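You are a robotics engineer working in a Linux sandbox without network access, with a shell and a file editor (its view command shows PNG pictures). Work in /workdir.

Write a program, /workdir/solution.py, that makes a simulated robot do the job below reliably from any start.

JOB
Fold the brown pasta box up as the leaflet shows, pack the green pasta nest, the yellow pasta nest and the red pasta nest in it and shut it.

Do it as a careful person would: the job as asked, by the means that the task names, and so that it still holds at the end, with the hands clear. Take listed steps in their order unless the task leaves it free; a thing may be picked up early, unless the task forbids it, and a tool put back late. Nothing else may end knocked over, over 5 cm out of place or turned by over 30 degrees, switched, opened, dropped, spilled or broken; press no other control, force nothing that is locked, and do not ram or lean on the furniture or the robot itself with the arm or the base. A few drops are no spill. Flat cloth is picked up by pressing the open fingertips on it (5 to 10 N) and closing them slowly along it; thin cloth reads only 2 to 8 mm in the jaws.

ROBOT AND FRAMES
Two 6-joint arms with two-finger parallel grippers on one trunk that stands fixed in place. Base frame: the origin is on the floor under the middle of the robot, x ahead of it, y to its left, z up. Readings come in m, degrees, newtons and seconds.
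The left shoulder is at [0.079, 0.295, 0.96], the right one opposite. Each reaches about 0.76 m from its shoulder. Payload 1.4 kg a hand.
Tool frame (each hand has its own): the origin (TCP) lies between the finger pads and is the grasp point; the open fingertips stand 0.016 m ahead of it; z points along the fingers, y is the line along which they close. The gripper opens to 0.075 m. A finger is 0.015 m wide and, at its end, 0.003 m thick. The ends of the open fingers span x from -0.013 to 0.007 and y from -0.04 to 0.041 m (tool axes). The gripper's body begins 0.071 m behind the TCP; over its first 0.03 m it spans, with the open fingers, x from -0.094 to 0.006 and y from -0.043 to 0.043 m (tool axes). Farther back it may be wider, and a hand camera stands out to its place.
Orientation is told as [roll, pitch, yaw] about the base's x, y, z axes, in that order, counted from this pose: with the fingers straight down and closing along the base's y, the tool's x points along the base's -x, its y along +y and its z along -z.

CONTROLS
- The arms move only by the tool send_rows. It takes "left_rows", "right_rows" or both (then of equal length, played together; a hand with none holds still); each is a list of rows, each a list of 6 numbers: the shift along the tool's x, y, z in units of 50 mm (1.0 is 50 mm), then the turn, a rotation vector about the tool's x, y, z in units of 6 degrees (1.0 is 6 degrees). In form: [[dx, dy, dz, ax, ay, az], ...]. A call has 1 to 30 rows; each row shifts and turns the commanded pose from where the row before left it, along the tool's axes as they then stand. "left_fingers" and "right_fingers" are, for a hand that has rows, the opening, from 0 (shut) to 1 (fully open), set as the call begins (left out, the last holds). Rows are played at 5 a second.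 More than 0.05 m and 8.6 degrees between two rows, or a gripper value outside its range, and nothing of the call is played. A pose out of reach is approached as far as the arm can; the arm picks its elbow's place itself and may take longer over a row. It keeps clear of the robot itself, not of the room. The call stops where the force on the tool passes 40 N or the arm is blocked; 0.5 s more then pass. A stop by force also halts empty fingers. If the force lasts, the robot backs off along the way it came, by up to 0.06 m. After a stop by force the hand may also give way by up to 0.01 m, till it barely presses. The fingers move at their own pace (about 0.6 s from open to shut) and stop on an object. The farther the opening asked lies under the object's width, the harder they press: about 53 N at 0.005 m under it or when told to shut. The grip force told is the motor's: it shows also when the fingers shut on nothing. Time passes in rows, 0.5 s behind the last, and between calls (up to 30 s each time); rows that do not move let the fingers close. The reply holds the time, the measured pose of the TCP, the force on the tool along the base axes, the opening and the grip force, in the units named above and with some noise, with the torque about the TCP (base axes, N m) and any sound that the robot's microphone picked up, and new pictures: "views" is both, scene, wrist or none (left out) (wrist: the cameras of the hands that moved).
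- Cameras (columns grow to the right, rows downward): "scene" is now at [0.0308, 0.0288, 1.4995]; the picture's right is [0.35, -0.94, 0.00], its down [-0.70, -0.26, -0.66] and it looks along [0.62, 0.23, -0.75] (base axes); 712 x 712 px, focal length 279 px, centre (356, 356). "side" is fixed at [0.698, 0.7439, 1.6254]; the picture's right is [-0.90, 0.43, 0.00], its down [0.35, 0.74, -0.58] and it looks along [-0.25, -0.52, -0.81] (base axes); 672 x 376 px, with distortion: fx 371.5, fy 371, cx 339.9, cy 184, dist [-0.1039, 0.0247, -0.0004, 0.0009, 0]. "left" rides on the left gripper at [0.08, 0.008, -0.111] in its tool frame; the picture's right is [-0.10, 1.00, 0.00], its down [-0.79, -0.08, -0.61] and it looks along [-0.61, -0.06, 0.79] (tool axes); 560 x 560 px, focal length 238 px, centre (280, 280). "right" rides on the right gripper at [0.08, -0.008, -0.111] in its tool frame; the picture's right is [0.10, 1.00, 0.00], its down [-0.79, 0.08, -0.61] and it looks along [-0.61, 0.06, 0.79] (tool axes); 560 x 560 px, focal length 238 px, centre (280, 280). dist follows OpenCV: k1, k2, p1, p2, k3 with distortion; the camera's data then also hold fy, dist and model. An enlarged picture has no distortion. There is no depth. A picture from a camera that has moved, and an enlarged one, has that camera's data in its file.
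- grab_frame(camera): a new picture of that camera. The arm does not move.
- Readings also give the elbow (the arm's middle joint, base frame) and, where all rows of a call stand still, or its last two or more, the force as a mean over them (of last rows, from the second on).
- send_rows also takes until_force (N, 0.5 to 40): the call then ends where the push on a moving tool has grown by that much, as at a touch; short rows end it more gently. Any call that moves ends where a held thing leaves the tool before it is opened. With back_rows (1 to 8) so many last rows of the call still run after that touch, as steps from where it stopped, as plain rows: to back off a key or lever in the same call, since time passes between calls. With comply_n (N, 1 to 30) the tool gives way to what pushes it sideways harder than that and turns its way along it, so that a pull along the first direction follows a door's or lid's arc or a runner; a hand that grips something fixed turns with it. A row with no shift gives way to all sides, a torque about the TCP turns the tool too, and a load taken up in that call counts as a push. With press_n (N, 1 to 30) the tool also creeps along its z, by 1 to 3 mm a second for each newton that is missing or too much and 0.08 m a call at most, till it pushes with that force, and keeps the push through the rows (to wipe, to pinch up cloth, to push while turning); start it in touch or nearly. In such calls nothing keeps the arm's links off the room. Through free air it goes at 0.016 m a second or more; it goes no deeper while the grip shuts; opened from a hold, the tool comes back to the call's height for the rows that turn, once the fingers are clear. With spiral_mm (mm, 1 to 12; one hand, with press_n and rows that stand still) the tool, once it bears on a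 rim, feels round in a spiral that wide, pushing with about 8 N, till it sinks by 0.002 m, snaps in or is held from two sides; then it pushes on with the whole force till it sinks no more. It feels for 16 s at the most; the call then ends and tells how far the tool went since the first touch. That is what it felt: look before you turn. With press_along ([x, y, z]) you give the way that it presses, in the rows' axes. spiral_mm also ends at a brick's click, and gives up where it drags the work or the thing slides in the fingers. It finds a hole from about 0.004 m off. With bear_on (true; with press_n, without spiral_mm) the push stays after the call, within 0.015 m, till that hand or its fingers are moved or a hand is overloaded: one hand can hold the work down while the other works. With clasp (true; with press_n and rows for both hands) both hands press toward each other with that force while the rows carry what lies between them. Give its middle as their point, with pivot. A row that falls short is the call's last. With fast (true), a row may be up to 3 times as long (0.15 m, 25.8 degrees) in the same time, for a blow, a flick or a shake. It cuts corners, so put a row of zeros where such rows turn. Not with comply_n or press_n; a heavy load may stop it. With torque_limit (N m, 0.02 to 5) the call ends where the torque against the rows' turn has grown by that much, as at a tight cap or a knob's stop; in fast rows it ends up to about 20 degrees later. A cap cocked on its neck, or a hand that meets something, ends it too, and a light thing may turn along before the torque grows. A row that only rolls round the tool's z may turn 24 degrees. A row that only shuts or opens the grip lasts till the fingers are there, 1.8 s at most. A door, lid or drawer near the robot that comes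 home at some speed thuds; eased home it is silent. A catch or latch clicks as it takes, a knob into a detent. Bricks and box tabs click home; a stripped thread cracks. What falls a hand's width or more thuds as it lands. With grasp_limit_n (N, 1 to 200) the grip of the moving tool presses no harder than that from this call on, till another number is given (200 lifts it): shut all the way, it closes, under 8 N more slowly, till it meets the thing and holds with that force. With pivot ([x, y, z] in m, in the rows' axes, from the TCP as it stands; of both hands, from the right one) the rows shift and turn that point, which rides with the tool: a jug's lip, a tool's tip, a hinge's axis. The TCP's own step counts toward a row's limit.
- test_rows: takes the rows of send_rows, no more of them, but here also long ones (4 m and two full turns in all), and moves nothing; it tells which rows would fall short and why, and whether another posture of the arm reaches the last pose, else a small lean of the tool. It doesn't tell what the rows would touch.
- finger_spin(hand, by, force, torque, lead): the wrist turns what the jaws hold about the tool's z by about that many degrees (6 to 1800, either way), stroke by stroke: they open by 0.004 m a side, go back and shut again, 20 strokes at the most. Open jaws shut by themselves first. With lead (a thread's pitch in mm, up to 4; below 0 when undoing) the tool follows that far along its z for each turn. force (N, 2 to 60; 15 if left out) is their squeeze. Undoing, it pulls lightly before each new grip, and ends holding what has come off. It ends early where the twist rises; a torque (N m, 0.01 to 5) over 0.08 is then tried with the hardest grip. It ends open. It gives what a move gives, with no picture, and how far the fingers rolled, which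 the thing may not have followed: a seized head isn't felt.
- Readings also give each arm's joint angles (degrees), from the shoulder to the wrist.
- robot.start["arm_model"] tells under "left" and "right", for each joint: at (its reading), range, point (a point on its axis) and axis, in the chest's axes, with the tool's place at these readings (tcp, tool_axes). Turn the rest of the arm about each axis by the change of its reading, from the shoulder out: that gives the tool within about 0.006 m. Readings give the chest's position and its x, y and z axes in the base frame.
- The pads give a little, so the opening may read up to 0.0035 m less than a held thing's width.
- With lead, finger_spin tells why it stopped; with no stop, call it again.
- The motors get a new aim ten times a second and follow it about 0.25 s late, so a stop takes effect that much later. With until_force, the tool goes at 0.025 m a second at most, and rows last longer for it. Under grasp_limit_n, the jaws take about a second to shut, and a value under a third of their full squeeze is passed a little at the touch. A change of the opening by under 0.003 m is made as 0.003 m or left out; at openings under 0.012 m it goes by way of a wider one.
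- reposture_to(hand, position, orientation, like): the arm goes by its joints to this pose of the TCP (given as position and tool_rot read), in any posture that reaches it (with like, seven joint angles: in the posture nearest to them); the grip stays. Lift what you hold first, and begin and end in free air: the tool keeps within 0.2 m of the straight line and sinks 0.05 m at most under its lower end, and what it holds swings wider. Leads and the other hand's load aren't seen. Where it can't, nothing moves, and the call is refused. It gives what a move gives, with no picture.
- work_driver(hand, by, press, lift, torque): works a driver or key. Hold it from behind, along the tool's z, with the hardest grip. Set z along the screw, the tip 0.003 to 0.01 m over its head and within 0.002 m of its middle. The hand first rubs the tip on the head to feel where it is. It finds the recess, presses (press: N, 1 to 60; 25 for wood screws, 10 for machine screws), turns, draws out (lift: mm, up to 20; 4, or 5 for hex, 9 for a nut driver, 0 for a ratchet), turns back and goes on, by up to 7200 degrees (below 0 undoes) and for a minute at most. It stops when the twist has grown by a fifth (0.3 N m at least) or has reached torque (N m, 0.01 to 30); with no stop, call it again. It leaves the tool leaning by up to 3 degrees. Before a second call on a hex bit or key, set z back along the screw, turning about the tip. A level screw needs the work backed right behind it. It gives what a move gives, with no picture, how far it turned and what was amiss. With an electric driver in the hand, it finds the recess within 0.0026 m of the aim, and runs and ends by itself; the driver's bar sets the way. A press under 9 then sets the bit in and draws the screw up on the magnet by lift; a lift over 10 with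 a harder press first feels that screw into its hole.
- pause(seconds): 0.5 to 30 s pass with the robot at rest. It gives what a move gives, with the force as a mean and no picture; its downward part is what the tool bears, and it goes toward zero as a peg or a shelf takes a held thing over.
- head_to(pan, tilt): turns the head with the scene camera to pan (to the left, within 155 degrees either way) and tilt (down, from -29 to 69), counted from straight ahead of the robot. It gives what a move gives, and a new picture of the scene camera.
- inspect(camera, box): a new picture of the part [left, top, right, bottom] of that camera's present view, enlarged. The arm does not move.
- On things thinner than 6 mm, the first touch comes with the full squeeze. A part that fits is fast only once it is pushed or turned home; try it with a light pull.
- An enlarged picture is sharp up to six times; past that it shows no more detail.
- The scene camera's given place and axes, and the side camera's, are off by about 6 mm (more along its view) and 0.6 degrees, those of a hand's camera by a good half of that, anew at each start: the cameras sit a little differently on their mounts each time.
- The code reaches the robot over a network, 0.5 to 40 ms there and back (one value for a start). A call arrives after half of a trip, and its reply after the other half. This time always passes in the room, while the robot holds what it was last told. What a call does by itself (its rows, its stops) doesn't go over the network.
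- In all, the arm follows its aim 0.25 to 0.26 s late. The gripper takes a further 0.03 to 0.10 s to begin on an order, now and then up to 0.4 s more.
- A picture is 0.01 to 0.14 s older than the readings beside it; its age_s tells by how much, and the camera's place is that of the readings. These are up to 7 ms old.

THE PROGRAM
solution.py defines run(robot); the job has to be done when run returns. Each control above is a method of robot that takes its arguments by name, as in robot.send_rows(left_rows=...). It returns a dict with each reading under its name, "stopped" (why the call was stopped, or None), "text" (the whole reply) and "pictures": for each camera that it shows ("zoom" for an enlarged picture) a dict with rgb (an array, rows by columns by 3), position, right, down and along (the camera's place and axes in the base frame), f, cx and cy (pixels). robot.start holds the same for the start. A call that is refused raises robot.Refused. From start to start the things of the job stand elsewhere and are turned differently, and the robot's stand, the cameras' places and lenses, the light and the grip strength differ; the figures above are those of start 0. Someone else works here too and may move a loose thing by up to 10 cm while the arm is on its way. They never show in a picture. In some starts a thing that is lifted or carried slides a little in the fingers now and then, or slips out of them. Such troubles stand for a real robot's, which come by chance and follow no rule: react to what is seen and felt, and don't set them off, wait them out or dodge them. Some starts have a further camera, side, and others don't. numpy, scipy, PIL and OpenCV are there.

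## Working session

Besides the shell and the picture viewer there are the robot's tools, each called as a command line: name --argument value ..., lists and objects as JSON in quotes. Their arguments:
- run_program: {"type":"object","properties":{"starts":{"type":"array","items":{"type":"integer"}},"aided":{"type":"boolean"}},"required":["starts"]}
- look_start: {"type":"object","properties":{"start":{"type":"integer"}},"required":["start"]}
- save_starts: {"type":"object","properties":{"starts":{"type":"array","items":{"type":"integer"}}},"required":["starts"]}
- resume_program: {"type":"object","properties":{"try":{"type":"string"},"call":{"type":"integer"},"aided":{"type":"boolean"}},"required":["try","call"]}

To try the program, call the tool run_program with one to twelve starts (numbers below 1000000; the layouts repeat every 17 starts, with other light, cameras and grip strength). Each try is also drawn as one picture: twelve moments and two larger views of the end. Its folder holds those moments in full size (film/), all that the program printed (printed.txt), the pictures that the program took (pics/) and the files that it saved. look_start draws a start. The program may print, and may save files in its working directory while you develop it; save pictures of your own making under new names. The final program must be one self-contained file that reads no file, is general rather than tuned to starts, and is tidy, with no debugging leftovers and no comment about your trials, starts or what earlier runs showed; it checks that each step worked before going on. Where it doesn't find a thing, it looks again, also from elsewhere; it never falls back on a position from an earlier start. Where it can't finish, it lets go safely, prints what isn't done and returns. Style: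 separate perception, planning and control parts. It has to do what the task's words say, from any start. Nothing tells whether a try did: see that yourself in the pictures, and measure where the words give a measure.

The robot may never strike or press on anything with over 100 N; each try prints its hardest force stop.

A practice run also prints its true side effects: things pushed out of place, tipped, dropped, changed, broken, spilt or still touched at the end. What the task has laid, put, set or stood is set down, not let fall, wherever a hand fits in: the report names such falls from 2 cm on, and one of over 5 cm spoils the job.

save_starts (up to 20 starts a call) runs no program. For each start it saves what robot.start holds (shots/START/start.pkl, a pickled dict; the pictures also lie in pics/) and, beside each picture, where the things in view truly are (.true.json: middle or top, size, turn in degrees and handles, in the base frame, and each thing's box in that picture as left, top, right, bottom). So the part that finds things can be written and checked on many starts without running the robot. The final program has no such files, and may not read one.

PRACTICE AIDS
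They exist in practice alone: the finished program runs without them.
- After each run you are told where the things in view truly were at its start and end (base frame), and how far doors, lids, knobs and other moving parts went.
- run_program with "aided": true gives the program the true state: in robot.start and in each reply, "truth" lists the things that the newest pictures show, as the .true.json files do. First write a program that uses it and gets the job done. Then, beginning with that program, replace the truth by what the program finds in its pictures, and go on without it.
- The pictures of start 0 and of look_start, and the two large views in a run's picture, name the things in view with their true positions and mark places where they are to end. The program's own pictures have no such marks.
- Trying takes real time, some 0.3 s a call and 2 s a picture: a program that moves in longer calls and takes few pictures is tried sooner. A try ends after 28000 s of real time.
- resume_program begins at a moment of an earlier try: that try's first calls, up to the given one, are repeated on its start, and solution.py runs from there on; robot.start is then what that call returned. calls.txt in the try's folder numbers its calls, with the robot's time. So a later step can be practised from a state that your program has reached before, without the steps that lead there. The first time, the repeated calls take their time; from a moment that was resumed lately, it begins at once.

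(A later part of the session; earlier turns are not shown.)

```bash
cd /workdir && cat src/f_steps.py src/g_rig.py
```

```text
# ======================================================================================
# Planning: the steps of the leaflet
# ======================================================================================
# Each function gives the ways to hold the box, then the ways to make each stroke that is still needed.
# A flat panel is first nudged up by friction on its edge. Then its crease is broken, and at last set by folding it
# far past its place, for it keeps only a little over half of its fold.

FRONT = ['front wall', 'wall top', 'inner wall']
LID = ['back wall', 'lid', 'flap']
LOCKED = dict.fromkeys(FRONT + ['left side', 'right side', 'left front ear', 'right front ear'], 90)
KEPT = 0.58
NUDGE_LEANS = {-14: 0, -10: 0.1, -6: 0.5}
BREAK_LEANS = {0: 0.4, 8: 0.1, 16: 0}
SET_LEANS = {0: 0.1, 8: 0, 16: 0}
NEST_PLACES = [(-46, -18), (46, -18), (0, 37)]


def bent(box, names, rows):
    return [box.folded(dict(zip(names, row))) for row in np.reshape(rows, (len(rows), -1))]


def edge_points(name, spread):
    panel = PANELS[name]
    edge = panel.crease + panel.outward * panel.length
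    return [(*(edge + panel.axis * along)[:2], abs(along) / 120) for along in (-spread, 0, spread)]


def stiff_crease_strokes(box, name, top, depth):
    """The strokes that fold a side or a wing to top."""
    now, lever, points, touched = box.angles[name], PANELS[name].length - 1, edge_points(name, 22), family(name)
    strokes = []
    if now < 6:
        angles = np.array([0, 0, 4, 8, 13, 18, 24, 30])
        lifts = np.r_[-6, (40 + 9 * angles[1:]) / lever]
        strokes.append(pushing(bent(box, [name], angles), name, points, 0, lifts, 17, NUDGE_LEANS, touched).meant('nudge', {name: 11}))
    if now < 33:
        angles = np.r_[max(now, 9), np.linspace(max(now, 9), 76, 7)]
        lifts = np.interp(angles - angles[0], [0, 19, 53, 67], [0, 390, 390, 280]) / lever
        inward = np.r_[0, np.interp(angles[1:], [10, 50, 76], [9.5, 6.5, 4])]
        strokes.append(pushing(bent(box, [name], angles), name, points, 5.5, lifts, inward, BREAK_LEANS, touched).meant('push', {name: 42}))
    angles = np.linspace(max(now, 42) - 7, top, 8)
    lifts = np.interp(angles - angles[0], [15, 55, 105], [0, 130, 200]) / (lever - depth)
    last = pushing(bent(box, [name], angles), name, points, depth, lifts, 0, SET_LEANS, touched)
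    return strokes + [last.meant('set', {name: max(now, KEPT * top - 2)})]


def side_ways(box, name, top):
    way = PANELS[name].outward[0]
    spots = [(-way * x, y, abs(x - 10) / 150) for x in (-10, 20, 50) for y in (-45, 0, 45)]
    return pressing(bent(box, [name], [0, top]), 'base', spots, -20 * Z), *stiff_crease_strokes(box, name, top, 15)


def ear_ways(box, name, top):
    now, panel = box.angles[name], PANELS[name]
    way, end = np.sign(panel.crease[:2])
    upright, point = box.folded({panel.parent: 88}), (way * 100, end * 115)
    spots = [(x, y, 0) for x in (-45, 0, 45) for y in (-40, 0, 40)] + [(x, -end * y, 0.1) for x in (-45, 0, 45) for y in (110, 160)]
    strokes = []
    if now < 33:
        angles = np.linspace(0, 80, 7)
        forces = np.interp(angles, [0, 25, 60, 80], [0, 3, 3, 1])
        strokes.append(sweeping(bent(upright, [name], angles), name, point, 16, forces, 4).meant('push', {name: 40}))
    angles = np.linspace(max(now, 45) - 5, top, 9)
    forces = np.interp(angles - angles[0], [0, 35, 115], [0, 1, 2.5])
    strokes.append(sweeping(bent(upright, [name], angles), name, point, 19, forces, 10).meant('set', {name: KEPT * top}))
    return pressing(bent(box, [name], [0, top]), 'base', spots, -12 * Z), *strokes


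def front_ways(box):
    """The front wall is raised by the far edge of the inner wall, and the weak crease between them gives on the way."""
    (wall, top, inner), points = (box.angles[name] for name in FRONT), edge_points('inner wall', 15)
    if wall + top / 2 < 8:
        shapes = [(0, 0, 0), (0, 0, 0), (2, 2, 1), (4, 3, 2), (8, 6, 3), (14, 12, 5), (22, 20, 7), (31, 27, 8), (41, 33, 9)]
        stroke = pushing(bent(box, FRONT, shapes), 'inner wall', points, 0, [-6, 1, 1.3, 1.6, 2.2, 3, 4, 5, 5.5],
                         [13, 13, 13, 13, 11, 9, 7, 5, 2], NUDGE_LEANS, FRONT).meant('lift', zip(FRONT, (16, 18, 1)))
    else:
        walls = np.r_[wall, np.linspace(wall, 94, 7)]
        tops = top + np.minimum((walls - wall) / 3, max(25 - top, 13))
        stroke = pushing(bent(box, FRONT, np.c_[walls, tops, inner + (tops - top) / 3]), 'inner wall', points, 14,
                         [0, 0, 1.5, 2.5, 2.5, 2.5, 2, 2], np.r_[0, np.interp(walls + tops, [45, 75], [3, 0])[1:]],
                         {16: 0.2, 24: 0.05, 32: 0}, FRONT).meant('push', zip(FRONT, (50, max(top, 15), inner)))
    spots = [(x, y, abs(x) / 150) for x in (-30, 0, 30) for y in (30, 50)]
    return pressing(bent(box, FRONT[:1], [0, 90]), 'base', spots, -18 * Z), stroke


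def prop_ways(box, name):
    """A side that has sagged as its ears were folded is stood upright again."""
    return None, pinching([box], name, CARD)


def roll_ways(box):
    wall, top, inner = (box.angles[name] for name in FRONT)
    shapes = [(wall, top, inner), (max(wall, 72), max(top, 25), inner), (86, max(top, 42), max(inner, 5)), (90, max(top, 56), max(inner, 6)),
              (89, 70, 10), (89, 86, 14), (88, 82, 28), (89, 80, 42), (90, 80, 56)]
    forces = -np.array([0, 0, 1, 2, 3, 4, 6, 6, 4])[:, None] * Z
    roll = rolling(bent(box, FRONT, shapes), 'inner wall', -170, forces, 62)
    spots = [(x, y, abs(x) / 150) for x in (-30, 0, 30) for y in (50, 100, 140)]
    return pressing(bent(box, FRONT, [(50, 0, 0), (90, 90, 0)]), 'base', spots, -14 * Z), roll.meant('roll', LOCKED)


def click_ways(box):
    press = pressing([box], 'base', [(0, -73, 0)], -25 * Z)
    press.tools[..., 2, 3] += WALL + 2
    press.touched = FRONT
    return None, press.meant('click', LOCKED)


def lid_hold(box, name, top, spots, force):
    """Ways to lay the lid flat and hold it there."""
    boxes = bent(box, LID[:2], np.outer([1, 0.5, 0], [box.angles[each] for each in LID[:2]]))
    return pressing(boxes + [boxes[-1].folded({name: top})], 'lid', spots, -force * Z)


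def wing_ways(box, name, top):
    way = PANELS[name].outward[0]
    spots = [(-way * x, y, abs(x - 10) / 150) for x in (-10, 20, 50) for y in (160, 195, 230)]
    return lid_hold(box, name, top, spots, 20), *stiff_crease_strokes(box.folded({'back wall': 0, 'lid': 0}), name, top, 10)


def flap_ways(box, top):
    """The flap is nudged if it is flat, and else folded to top."""
    flat, now, points = box.folded({'back wall': 0, 'lid': 0}), box.angles['flap'], edge_points('flap', 35)
    if now < 11:
        stroke = pushing(bent(flat, ['flap'], [0, 0, 4, 8, 15, 24, 33, 42]), 'flap', points, 0, [-6, 1, 1.3, 1.7, 2.6, 3.7, 4.7, 5.3],
                         [14, 14, 14, 14, 14, 13, 12, 10], NUDGE_LEANS, ['flap']).meant('nudge', {'flap': 20})
    else:
        stroke = pushing(bent(flat, ['flap'], np.r_[now, np.linspace(now, top, 7)]), 'flap', points, 7, [0, 0, 2, 4, 4.5, 4, 3, 3],
                         [0, 4, 4, 3, 2, 0, 0, 0], BREAK_LEANS, ['flap']).meant('push', {'flap': 52})
    spots = [(x, y, abs(x) / 150 + (205 - y) / 200) for x in (-35, 0, 35) for y in (160, 180, 205)]
    return lid_hold(box, 'flap', 100, spots, 18), stroke


def base_hold(box):
    spots = [(x, y, abs(x) / 150) for x in (-60, -30, 0, 30, 60) for y in (-40, -25)]
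    return pressing([box, box.folded({'back wall': 88, 'lid': 27})], 'base', spots, -16 * Z)


def back_ways(box, manner):
    """The back wall is raised, with the lid, by a finger under the flap's edge."""
    wall, lid, flap = (box.angles[name] for name in LID)
    # back wall, lid, how much more the flap bends, and the fingers' lean
    if flap < 35:
        rows = [(5, 3, 2, 33), (11, 8, 4, 37), (19, 15, 6, 40), (28, 24, 8, 41), (38, 32, 8, 41), (50, 32, 8, 40), (62, 30, 8, 38),
                (75, 28, 8, 35), (88, 26, 8, 32)]
    else:
        rows = [(12, 4, 5, 36), (24, 6, 5, 41), (36, 8, 5, 41), (48, 10, 5, 41), (59, 12, 5, 40), (70, 14, 5, 38), (80, 17, 5, 35),
                (90, 22, 5, 32)]
    rows = np.array([(wall, lid, 0, 30)] + [row for row in rows if row[0] + row[1] > wall + lid + 5]) + [0, 0, flap, 0]
    boxes, path, forces = bent(box, LID, rows[:, :3]), [], []
    for shape, lean in zip(boxes, rows[:, 3]):
        frame, fingers = inverse(box.frame) @ shape.panel('flap'), np.array([0, -sind(lean), -cosd(lean)])
        path.append((place(frame, (0, 308.5, 0)) + 9 * (fingers if fingers @ frame[:3, 2] < 0 else -frame[:3, 1]))[1:])
        forces.append(0.6 * unit([-path[-1][1], path[-1][0] - 76.5]))
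    lift = tracing(boxes, path, rows[:, 3], forces, -1, family('back wall'), (-30, 0, 30))
    return base_hold(box), lift.meant(manner, zip(LID, (40, 6)))


def lay_ways(box):
    spots = [(x, y, abs(x) / 100 + (y - 170) / 200) for x in (-30, 0, 30) for y in (170, 190, 220)]
    shapes = np.outer(np.linspace(1, 0, 5), [box.angles[name] for name in LID[:2]])
    return base_hold(box), pressing(bent(box, LID[:2], shapes), 'lid', spots, -4 * Z).meant('lay', zip(LID, (3, 3)))


def packing_ways(box, foot):
    """The free place that is farthest from the robot is filled first, so that the hand need not reach over a nest."""
    free = [place(box.frame, (*spot, CARD)) for spot in NEST_PLACES
            if all(np.linalg.norm(np.subtract(spot, taken)) > 2 * NEST_RADIUS + 3 for taken in box.nests.values())]
    if not free:
        raise Trouble('no place is left in the box')
    ends = [(*end, 1.2 * rank) for rank, end in enumerate(sorted(free, key=lambda end: -np.hypot(*end[:2])))]
    return None, carrying(box, foot, ends, box.frame[2, 3] + WALL + 16, (0, 12, 20, 27, 34, 40, 46)).meant('carry')


def fetching_ways(box, foot, ends, short):
    return None, carrying(box, foot, ends, foot[2] + 14, (27, 34, 40, 46, 50, 53, 56, 58), short).meant('carry')


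def shutting_ways(box):
    """One open hand lays the lid over. The other backs the front wall, and then tucks the flap in behind it."""
    wall, lid, flap = (box.angles[name] for name in LID)
    # back wall, lid, how far up the lid the leading fingertip lies, its force and the fingers' lean
    rows = np.array([(wall - 4, lid - 3, 100, 0, 50), (56, 8, 90, 1, 46), (70, 10, 80, 1.5, 42), (82, 13, 72, 2, 40), (90, 20, 68, 3, 38),
                     (90, 34, 66, 4, 37), (90, 48, 65, 5, 36), (90, 64, 63, 4.5, 35), (90, 69, 62, 6, 35), (90, 74, 61, 11, 35),
                     (90, 80, 60, 16, 34), (90, 86, 60, 16, 31), (90, 90, 60, 12, 28)])
    rows[1:, :2] = np.maximum(rows[1:, :2], rows[0, :2])
    boxes = [shape.folded({'flap': max(flap, 100 * (shape.angles['lid'] > 65))}) for shape in bent(box, LID[:2], rows[:, :2])]
    frames = inverse(box.frame) @ np.array([shape.panel('lid') for shape in boxes])
    path = place(frames, PANELS['lid'].crease * Y) + frames[:, :3, 1] * rows[:, 2:3]
    push = tracing(boxes, path[:, 1:], rows[:, 4], frames[:, 1:3, 2] * rows[:, 3:4], -1, family('back wall'), spins=(-90, 90))
    leading = np.sign(push.tools[:, 0, :3, 1] @ -box.frame[:3, 1])[:, None] * FULL_GAP / 2 * Y
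    push.tools, push.spots, push.gap = push.tools @ pose(-leading)[:, None], push.spots + leading, FULL_GAP
    back = tracing(bent(box, LID[:2], [(90, 30), (90, 50), (90, 64)]), [(-79, 35)] * 3, [0] * 3, [(1.5, 0)] * 3, 1, FRONT,
                   extras={8: 0.2, 16: 0.1, 24: 0, 32: 0, 40: 0.1}, spins=range(-135, 136, 45))
    rows = np.array([(62, flap - 2, 0), (62, max(flap, 66), 1), (62, max(flap, 80), 2), (62, 95, 3.5), (63, 108, 4.5), (67, 108, 4.5),
                     (69, 107, 4.5), (69, 107, 4.5)])
    boxes = bent(box.folded({'back wall': 90}), LID[1:], rows[:, :2])
    path = [place(inverse(box.frame) @ shape.panel('flap'), (0, 308.5, 0))[1:] - [0, 7] for shape in boxes]
    tuck = tracing(boxes, path, [0] * 8, rows[:, 2:] * [1, 0], 1, FRONT + LID, extras={0: 0, 5: 0.05, 10: 0.4},
                   spins=(-100, -90, -80, 80, 90, 100))
    return push.meant('shut', zip(LID, (90, 90, 90))), back, tuck


def moving_ways(box, moved):
    """Ways to bring the box to another place: by a standing wall, or else with a finger on the blank."""
    boxes = [box.at(between(box.frame, moved.frame, share)) for share in np.linspace(0, 1, 5)]
    ways = [pinching(boxes, name, CARD) for name in ('left side', 'right side') if box.angles[name] > 60]
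    if box.angles['inner wall'] > 75:
        ways.append(pinching(boxes, 'front wall', 9.2))
    if not ways and np.allclose(box.frame[:3, :3], moved.frame[:3, :3]):
        spots = [(x, y, np.hypot(x, y - 50) / 100) for x in (-30, 0, 30) for y in (20, 50, 80)]
        ways.append(pressing(boxes, 'base', spots, -6 * Z + 3.5 * unit(moved.frame[:3, 3] - box.frame[:3, 3])).meant('slide'))
    return ways


# ======================================================================================
# Control: the motors
# ======================================================================================

FAST, STEADY, SLOW = 35.0, 12.0, 4.0


class Rig:
    """Moves the arms along paths of motor angles and keeps track of what they were told."""

    def __init__(self, robot):
        self.robot, self.reply = robot, robot.start
        self.arms = {hand: Arm(robot.start, hand) for hand in HANDS}
        self.clicks = 0
        self.aims = {hand: self.read(hand) for hand in HANDS}

    def read(self, hand):
        return self.arms[hand].read_joints(self.reply)

    def joints(self, hand):
        return self.arms[hand].true_joints(self.read(hand), self.aims[hand])

    def tool(self, hand):
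        return self.arms[hand].tool(self.joints(hand))

    def gap(self, hand):
        return self.reply[hand + '_finger_gap'] * 1000

    def outline(self, hand):
        arm, gap = self.arms[hand], self.gap(hand)
        return np.vstack([arm.outline(self.joints(hand), gap), arm.told_outline(self.aims[hand], gap)])

    def wait(self, seconds):
        self.reply = self.robot.pause(seconds=seconds)

    def push(self, hand, spot):
        return self.arms[hand].push(self.read(hand), self.aims[hand], spot)

    def _rows(self, paths, pace):
        """The hands' aims, in step with each other and about pace mm apart."""
        count = max(len(aims) for aims in paths.values())
        share = np.linspace(0, 1, 4 * count + 21)
        fine, cost = {}, 1e-9
        for hand, aims in paths.items():
            aims = np.vstack([self.aims[hand], aims])
            fine[hand] = resample(share, np.linspace(0, 1, len(aims)), aims)
            tools = self.arms[hand].chain.forward(fine[hand])
            steps = untwist(inverse(tools[:-1]) @ tools[1:])
            cost = np.maximum(cost, np.linalg.norm(steps[:, :3], axis=1) / pace)
            cost = np.maximum(cost, np.degrees(np.linalg.norm(steps[:, 3:], axis=1)) / min(7.5, 0.5 * pace))
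        cost = np.r_[0, np.cumsum(cost)]
        marks = np.linspace(0, cost[-1], int(np.ceil(cost[-1])) + 1)[1:]
        return {hand: resample(marks, cost, aims) for hand, aims in fine.items()}

    def play(self, paths, pace=STEADY, gaps=None, rest=0, **options):
        """Sends each hand in paths along its aims. Tells whether they ran to the end."""
        paths = self._rows({hand: np.atleast_2d(aims) for hand, aims in paths.items()}, pace)
        count = max(len(aims) for aims in paths.values()) + rest
        paths = {hand: aims[np.minimum(np.arange(count), len(aims) - 1)] for hand, aims in paths.items()}
        for first in range(0, count, 30):
            call = dict(options)
            for hand, aims in paths.items():
                tools = self.arms[hand].chain.forward(np.vstack([self.aims[hand], aims[first:first + 30]]))
                steps = untwist(inverse(tools[:-1]) @ tools[1:])
                call[hand + '_rows'] = (steps / np.r_[[50] * 3, [np.radians(6)] * 3]).tolist()
                if gaps and hand in gaps:
                    call[hand + '_fingers'] = float(np.clip(gaps[hand] / FULL_GAP, 0, 1))
            self.reply = self.robot.send_rows(**call)
            self.clicks += self.reply['text'].count('click')
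            if self.reply['stopped'] or 'out of reach' in self.reply['text']:
                for hand in (HANDS if self.reply['stopped'] else paths):
                    self.aims[hand] = self.read(hand)
                return False
            for hand, aims in paths.items():
                self.aims[hand] = aims[first:first + 30][-1]
        return True
```

```bash
cd /workdir && cat src/h_hands.py src/i_job.py
```

```text
# ======================================================================================
# Control: the strokes
# ======================================================================================

class Hands(Rig):
    """Makes the planned strokes, and the free moves between them, round the box as it is thought to be."""

    def __init__(self, robot):
        super().__init__(robot)
        self.planner = self.box = None
        self.sink = -1.0

    # Free moves

    def go(self, paths, pace=STEADY, gaps=None, **options):
        if not self.play(paths, pace, gaps, **options):
            raise Mishap(self.reply['stopped'] or 'a pose is out of reach')

    def jaws(self, hand, gap, force=200, rest=2):
        self.play({hand: self.aims[hand]}, gaps={hand: gap}, rest=rest, grasp_limit_n=force)

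    def shift(self, hand, by, pace=STEADY):
        """Takes the load off the hand and moves it straight on."""
        arm, q = self.arms[hand], self.joints(hand)
        self.go({hand: arm.aim(np.array([q, arm.solve(pose(by) @ arm.tool(q))]))}, pace)

    def way(self, hand, goal, gap, beside):
        way = self.planner.route(hand, self.joints(hand), goal, max(gap, self.gap(hand)), self.box, beside)
        if way is None:
            raise Mishap(f'the {hand} hand finds no way')
        return way

    def travel(self, hand, goal, gap):
        way = self.way(hand, goal, gap, self.outline(other(hand)))
        self.go({hand: self.arms[hand].aim(way[1:])}, FAST, {hand: gap}, grasp_limit_n=200)

    def approach(self, stroke, by, gap=None):
        self.travel(stroke.hand, stroke.arm.solve(pose(by) @ stroke.tools[0]), gap or stroke.gap)

    def park(self):
        """Takes both arms out of the head's view, at the same time if they keep well apart."""
        away = [hand for hand in HANDS if np.abs(self.joints(hand) - Arm.REST).max() > 0.05]
        away.sort(key=lambda hand: -self.tool(hand)[2, 3])
        ways, shares = {}, np.linspace(0, 1, 25)
        for hand in away:
            beside = self.arms[other(hand)].outline(Arm.REST, FULL_GAP) if ways else self.outline(other(hand))
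            ways[hand] = self.way(hand, Arm.REST, 0, beside)
        swept = [self.arms[hand].outline(resample(shares, np.linspace(0, 1, len(way)), way), FULL_GAP) for hand, way in ways.items()]
        together = len(swept) == 2 and min(map(apart, *swept)) > 15
        for hands in [away] if together else [[hand] for hand in away]:
            self.go({hand: self.arms[hand].aim(ways[hand][1:]) for hand in hands}, FAST)

    def withdraw(self):
        """Lets go of the card and lifts both hands off it, whatever they were at."""
        for hand in HANDS:
            arm, tool = self.arms[hand], self.tool(hand)
            if place(tool, TIP * Z)[2] < self.planner.table.height + 150:
                if 1.5 < self.gap(hand) < 60:
                    self.jaws(hand, self.gap(hand) + 12)
                self.play({hand: arm.aim(np.array([arm.solve(pose(by) @ tool) for by in (4 * Z, 25 * Z - 30 * tool[:3, 2])]))})

    # Strokes of one hand while the other holds the box

    def perform(self, plan, check):
        """Makes the strokes of a plan. The check is called just before the first touch."""
        first, *works = plan
        getattr(self, '_' + first.manner)(first, *works, check=check)

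    def _hold(self, hold, *works, check):
        box, self.sink = self.box, -1.0
        self.approach(hold, 10 * Z)
        check()
        self.go({hold.hand: np.vstack([hold.aims(0), hold.aims()[-1]])}, 6)
        for work in works:
            self.box = work.boxes[0]
            getattr(self, '_' + work.manner)(work, hold)
            self.box, box = self.box.folded(work.after), box.folded(work.after)
        self.go({hold.hand: np.vstack([hold.aims(0)[-1], hold.aims(0, 12 * Z)[::-1]])})
        self.box = box

    def along(self, work, hold, steps, pace, load=1.0, shift=(0, 0, 0)):
        """Plays steps of a stroke, while the holding hand leans against its push."""
        steps = list(steps)
        against = 0.7 * load * work.forces[steps] * [1, 1, 0]
        self.go({work.hand: work.aims(load, shift + self.sink * Z)[steps],
                 hold.hand: hold.arm.aim(hold.joints[[-1] * len(steps)], hold.forces[-1] - against, hold.spot)}, pace)

    def _lift(self, work, hold):
        """Sets the fingertips on the table, against the panel's edge, and lifts that by friction. Tells how far they slid."""
        hand, arm, out, last = work.hand, work.arm, work.entry, len(work.tools) - 1
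        lowest = foremost(work.tools[:1, :3, :3], -Z)[0]
        self.approach(work, 12 * out + 12 * Z)
        self.go({hand: arm.aim(arm.solve(pose(11 * out) @ work.tools[0]), -9 * Z, work.spot)}, SLOW)
        self.sink = np.clip(place(self.tool(hand), lowest)[2] - self.box.frame[2, 3], -7, 5)
        self.go({hand: arm.aim(arm.solve(pose(self.sink * Z) @ work.tools[0]), -4 * Z - 8 * out, work.spot)}, SLOW)
        self.along(work, hold, [0], 8)
        start = place(self.tool(hand), work.spot)
        self.along(work, hold, range(1, last + 1), 6)
        slip = (work.points[-1] - work.points[0] - place(self.tool(hand), work.spot) + start) @ out
        self.along(work, hold, [last], STEADY, 0, 12 * out)
        return slip

    def _nudge(self, work, hold):
        """Each lift that slips off leaves the edge a little higher, and the next one has a better hold."""
        if not any(self._lift(work, hold) < 15 for _ in range(4)):
            raise Mishap('the fingers slip off the edge')

    def _push(self, work, hold, dwell=0):
        count = len(work.tools)
        self.approach(work, 12 * work.entry + (self.sink + 3) * Z)
        self.along(work, hold, [0], 6, 0, 6 * work.entry)
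        self.along(work, hold, range(count), 9 if dwell else 7)
        if dwell:
            self.wait(dwell)
        steps = np.arange(count - 2, count // 3 - 1, -1)
        self.along(work, hold, steps, 14, 0, np.linspace(12, 0, count)[:, None] * work.entry)

    def _set(self, work, hold):
        self._push(work, hold, 4)

    def _lay(self, work, hold):
        self.approach(work, 12 * Z)
        self.go({work.hand: work.aims()})
        self.wait(4)
        self.go({work.hand: work.aims(0, 8 * Z)[:1:-1]})

    def _roll(self, work, hold):
        """Rolls the inner wall over the ears, easing off now and then so that they slip in, and squeezes it home."""
        hand, arm, frame = work.hand, work.arm, self.box.frame
        self.approach(work, 10 * work.entry + 5 * Z)
        self.along(work, hold, range(6), 6)
        for _ in range(3):
            for steps in ([4], [5], [4], [5], [6, 7]):
                self.along(work, hold, steps, 6)
            if place(self.tool(hand), work.spot)[2] < frame[2, 3] + 33:
                break
        else:
            self.along(work, hold, [5, 4, 3, 2, 1], STEADY, 0)
            raise Mishap('the inner wall sticks')
        self.jaws(hand, 28)
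        tool = self.tool(hand)
        lowest = foremost(tool[None, :3, :3], -Z)[0] * [1, 0, 1]
        foot = place(frame, (place(inverse(frame) @ tool, lowest)[0], -64, CARD))
        self.go({hand: arm.aim(arm.solve(held_at(foot, tool[:3, :3], lowest)), -6 * Z, lowest)}, SLOW)
        self.jaws(hand, 0, 45, 8)
        self.jaws(hand, 30)
        self.shift(hand, 70 * Z)

    # Strokes of one hand alone

    def _click(self, stroke, check):
        self.approach(stroke, 10 * Z)
        check()
        for load in (0.3, 1, 1.25):
            self.go({stroke.hand: stroke.aims(load)}, SLOW, rest=2)
            if self.clicks >= 2:
                break
        self.shift(stroke.hand, 20 * Z)
        self.box = self.box.folded(stroke.after)

    def _slide(self, stroke, check):
        self.approach(stroke, 10 * Z)
        check()
        self.go({stroke.hand: np.vstack([stroke.aims(0)[0], stroke.aims()])}, 8)
        self.shift(stroke.hand, 14 * Z)
        self.box = stroke.boxes[-1]

    def _lug(self, stroke, check):
        hand = stroke.hand
        self.approach(stroke, -35 * stroke.tools[0, :3, 2])
        check()
        self.go({hand: stroke.aims()[0]})
        self.jaws(hand, 0, 12, 5)
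        self.go({hand: stroke.aims()})
        self.box = stroke.boxes[-1].folded(stroke.after)
        self.jaws(hand, stroke.gap)
        self.shift(hand, -40 * stroke.tools[-1, :3, 2])

    def _carry(self, stroke, check):
        """The check tells by how much the nest stands off its place, as the hand's own camera sees it."""
        hand = stroke.hand
        self.approach(stroke, 40 * Z, FULL_GAP)
        shifts = np.outer(np.arange(len(stroke.tools)) < 2, check(hand))
        aims = stroke.aims(1, shifts)
        self.go({hand: aims[[1, 0]]}, 8)
        self.jaws(hand, 0, 6, 8)
        if not self.holds_nest(hand):
            self.jaws(hand, FULL_GAP)
            raise Mishap('the fingers have missed the nest')
        if self.play({hand: aims[1:-1]}, 16):
            self.set_down(stroke, stroke.tools[-1])
        elif self.holds_nest(hand):
            self.go({hand: aims[1]})
            self.set_down(stroke, pose(shifts[0]) @ stroke.tools[0])

    def holds_nest(self, hand):
        return abs(self.gap(hand) - 2 * NEST_RADIUS) < 12

    def set_down(self, stroke, tool):
        hand, arm = stroke.hand, stroke.arm
        above, low, down = arm.solve(pose(np.outer((45, 8, 0), Z)) @ tool)
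        self.play({hand: np.array([arm.aim(low), arm.aim(down, -1.5 * Z, stroke.spot)])}, 6)
        self.jaws(hand, stroke.gap, rest=3)
        self.go({hand: arm.aim(np.array([low, above]))})

    # A stroke of both hands

    def _shut(self, push, back, tuck, check):
        """One hand lays the lid over and holds it just ajar, while the other tucks the flap in. Then it presses the lid home."""
        self.approach(back, 12 * back.entry)
        check()
        self.go({back.hand: back.aims(0)[0]}, SLOW)
        self.approach(push, 10 * push.entry - 5 * Z)
        self.go({push.hand: push.aims()[:8], back.hand: back.aims()[[0] * 8]}, 10)
        self.box = tuck.boxes[0]
        self.approach(tuck, 12 * tuck.entry)
        for step, pushed in enumerate((7, 7, 7, 7, 7, 8, 9, 10)):
            self.go({tuck.hand: tuck.aims()[step], push.hand: push.aims()[pushed]}, 6)
        self.go({push.hand: push.aims()[11]}, SLOW)
        self.shift(tuck.hand, 30 * tuck.entry + 5 * Z)
        self.go({push.hand: push.aims()[12]}, SLOW)
        self.go({push.hand: push.arm.aim(push.joints[-1], -18 * Z, push.spot)}, SLOW, rest=15)
        self.shift(push.hand, 60 * Z + 30 * push.entry)
        self.box = self.box.folded(push.after)


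# ======================================================================================
# The job
# ======================================================================================

SIDES = ['left side', 'right side']
EARS = {'left front ear': (152, 76), 'right front ear': (152, 76), 'left back ear': (160, 88), 'right back ear': (160, 88)}
WINGS = ['left wing', 'right wing']


class Job:
    """Goes through the leaflet, and looks at the result of each step before the next."""

    def __init__(self, robot):
        self.hands = Hands(robot)
        self.eyes = Eyes(self.hands)
        self.table, self.quality, self.loose = None, 0.0, {}

    @property
    def box(self):
        return self.hands.box

    def angle(self, name):
        return self.box.angles[name]

    def steps(self):
        step = functools.partial
        return [('finding the blank', self.prepare),
                *((f'the {name}', step(self.fold, name, side_ways, 140, 72, 140)) for name in SIDES),
                *((f'the {name}', step(self.fold, name, ear_ways, *EARS[name], 172)) for name in EARS),
                ('the front wall', self.front_wall),
                ('the back wall', self.crease_back_wall),
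                *((f'the {name}', step(self.fold, name, wing_ways, 157, 87, 170)) for name in WINGS),
                ('the flap', self.flap),
                ('raising the lid', self.raise_lid),
                *((f'packing the {colour} nest', step(self.pack, colour)) for colour in NEST_HUES),
                ('shutting the lid', self.shut)]

    # Looking

    def prepare(self):
        """Finds the blank, the table and the nests, and how far the arms truly stand from their readings."""
        hands, eyes = self.hands, self.eyes
        hands.go({hand: Arm.REST for hand in HANDS}, FAST)
        for _ in range(3):
            head, hands.box = eyes.find_blank()
            self.chart_table()
            sightings = []
            for hand in HANDS:
                for q in hands.planner.lookouts(hand, self.box, 8, hands.outline(other(hand))):
                    hands.travel(hand, q, FULL_GAP)
                    sightings.append(Sighting(eyes.from_hand(hand), hands.arms[hand], hands.read(hand), hands.aims[hand]))
                hands.park()
            if agreement(eyes.zoom(self.box.rim(), 45), Box(head.view.frame @ head.relative))[0] > 0.6 * head.quality:
                hands.box, eyes.error = survey(hands.arms, head, sightings, self.box)
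                self.quality = head.quality
                self.chart_table()
                self.look_for_nests()
                return
        raise Trouble('the blank does not lie still')

    def chart_table(self):
        self.table = Table(self.eyes.whole(), self.box)
        self.hands.planner = Planner(self.hands.arms, self.table)

    def look(self, worked=()):
        self.hands.park()
        self.hands.box, self.quality = self.eyes.find_box(self.box, worked)

    def look_for_nests(self):
        hints = [(place(block.frame, (*block.outline.mean(0), 0)), np.ptp(block.outline, axis=0).max() / 2 + 50) for block in self.table.low[:1]]
        hints += [(self.box.frame[:3, 3], 130)] * (self.angle('inner wall') > 45)
        found = self.eyes.find_nests(self.table, self.box, hints)
        packed = {colour: place(inverse(self.box.frame), foot)[:2] for colour, foot in found.items() if in_box(self.box, foot)}
        self.hands.box = self.box.holding(packed)
        self.loose = {colour: foot for colour, foot in found.items() if colour not in packed}
        self.mind_nests()

    def mind_nests(self, but=None):
        self.hands.planner.nests = [nest_block(foot) for colour, foot in self.loose.items() if colour != but]

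    def check_box(self):
        if agreement(self.eyes.zoom(self.box.rim(), 24), self.box)[0] < 0.5 * self.quality:
            raise Mishap('the box is not where it was')

    def check_nest(self, colour, hand):
        """How far the nest stands from where it was seen before."""
        foot = self.loose[colour]
        seen = nests_in(self.eyes.from_hand(hand), self.table, self.box, foot, 70).get(colour)
        if seen is None or np.linalg.norm(seen - foot) > 12:
            raise Mishap(f'the {colour} nest is not where it was')
        return seen - foot

    # Working

    def attempt(self, plan, worked=(), check=None):
        """Makes the strokes of a plan as far as they go, and looks at what has come of them."""
        hands, before = self.hands, self.box
        try:
            hands.perform(plan, check or self.check_box)
            hands.park()
            went_well = True
        except Mishap:
            hands.withdraw()
            went_well = False
        self.look(worked)
        changed = np.abs(self.box.rim() - before.rim()).max() > 8 or went_well and not worked
        hands.planner.failures = 0 if changed else hands.planner.failures + 1

    def arrange(self, ways):
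        """A plan for the ways, after the box has been moved to where the arms can carry one out."""
        for _ in range(5):
            found = self.hands.planner.placing(self.box, ways)
            if found is None:
                break
            _, move, plan = found
            if move is None:
                return plan
            self.attempt([move])
        raise Trouble('the arms cannot get at it')

    def work(self, ways, worked, **values):
        self.attempt(self.arrange(functools.partial(ways, **values)), worked)

    def until(self, done, ways, worked, **values):
        for _ in range(6):
            if not done():
                self.work(ways, worked, **values)
        if not done():
            raise Trouble('it does not stay folded')

    def fold(self, name, ways, top, least, limit):
        """Folds a panel to top, and farther up to the limit, till it keeps the least angle."""
        parent = PANELS[name].parent
        worked = [(parent, name)] if parent in SIDES else [tuple(LID[:2]), (name,)] if parent == 'lid' else [(name,)]
        for _ in range(5):
            if self.angle(name) >= least:
                return
            self.work(ways, worked, name=name, top=top)
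            if self.angle(name) > 60:
                top = min(top + max(least + 3 - self.angle(name), 0) / KEPT, limit)
        if self.angle(name) < least - 4:
            raise Trouble('it does not stay folded')

    def front_wall(self):
        worked = [tuple(FRONT[:2]), tuple(FRONT[1:])]
        for _ in range(4):
            self.until(lambda: self.angle('front wall') > 35, front_ways, worked)
            for name in SIDES:
                self.work(prop_ways, [], name=name)
            self.work(roll_ways, worked + [(name,) for name in SIDES])
            if sum(map(self.angle, FRONT)) > 250:
                return self.until(lambda: self.hands.clicks >= 2, click_ways, [])
        raise Trouble('the inner wall does not go down')

    def crease_back_wall(self):
        """Folds the back wall up and lays it back, so that the wings and the flap can be folded against the table."""
        worked = [tuple(LID[:2]), ('flap',)]
        self.until(lambda: self.angle('flap') > 12, flap_ways, [('flap',)], top=112)
        self.until(lambda: self.angle('back wall') > 25, back_ways, worked, manner='push')
        self.until(lambda: self.angle('back wall') < 15, lay_ways, worked)

    def flap(self):
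        self.until(lambda: self.angle('flap') > 44, flap_ways, [tuple(LID[:2]), ('flap',)], top=112)

    def raise_lid(self):
        self.until(lambda: self.angle('back wall') > 34, back_ways, [tuple(LID[:2])], manner='set')

    def pack(self, colour):
        for _ in range(7):
            if colour in self.box.nests:
                return
            if colour in self.loose:
                self.attempt(self.plan_carry(colour), check=functools.partial(self.check_nest, colour))
            self.look_for_nests()
        raise Trouble('the nest is not in the box')

    def plan_carry(self, colour):
        """A plan that packs the nest, or first brings it nearer."""
        self.mind_nests(but=colour)
        planner, foot = self.hands.planner, self.loose[colour]
        packing = functools.partial(packing_ways, foot=foot)
        plan = planner.plan(self.box, packing)
        if planner.remoteness(foot) < 600 or plan and plan[0].cost < 2.5:
            return self.arrange(packing)
        ends = planner.depots(foot, self.box)
        for short in (0, 5, 9):
            if plan := ends and planner.plan(self.box, functools.partial(fetching_ways, foot=foot, ends=ends, short=short)):
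                return plan
        raise Trouble('the nest is out of reach')

    def shut(self):
        self.until(lambda: self.angle('back wall') + self.angle('lid') > 172, shutting_ways, [tuple(LID[:2]), ('flap',)])

    def let_go(self):
        if self.table is not None:
            self.hands.withdraw()
            with contextlib.suppress(Mishap):
                self.hands.park()


def run(robot):
    job = Job(robot)
    steps = job.steps()
    for done, (_, step) in enumerate(steps):
        try:
            step()
        except (Trouble, Mishap, robot.Refused) as trouble:
            job.let_go()
            print(f'Stopped, as {trouble}. Not done:', ', '.join(name for name, _ in steps[done:]))
            return
    print('The nests are packed and the box is shut.')
```

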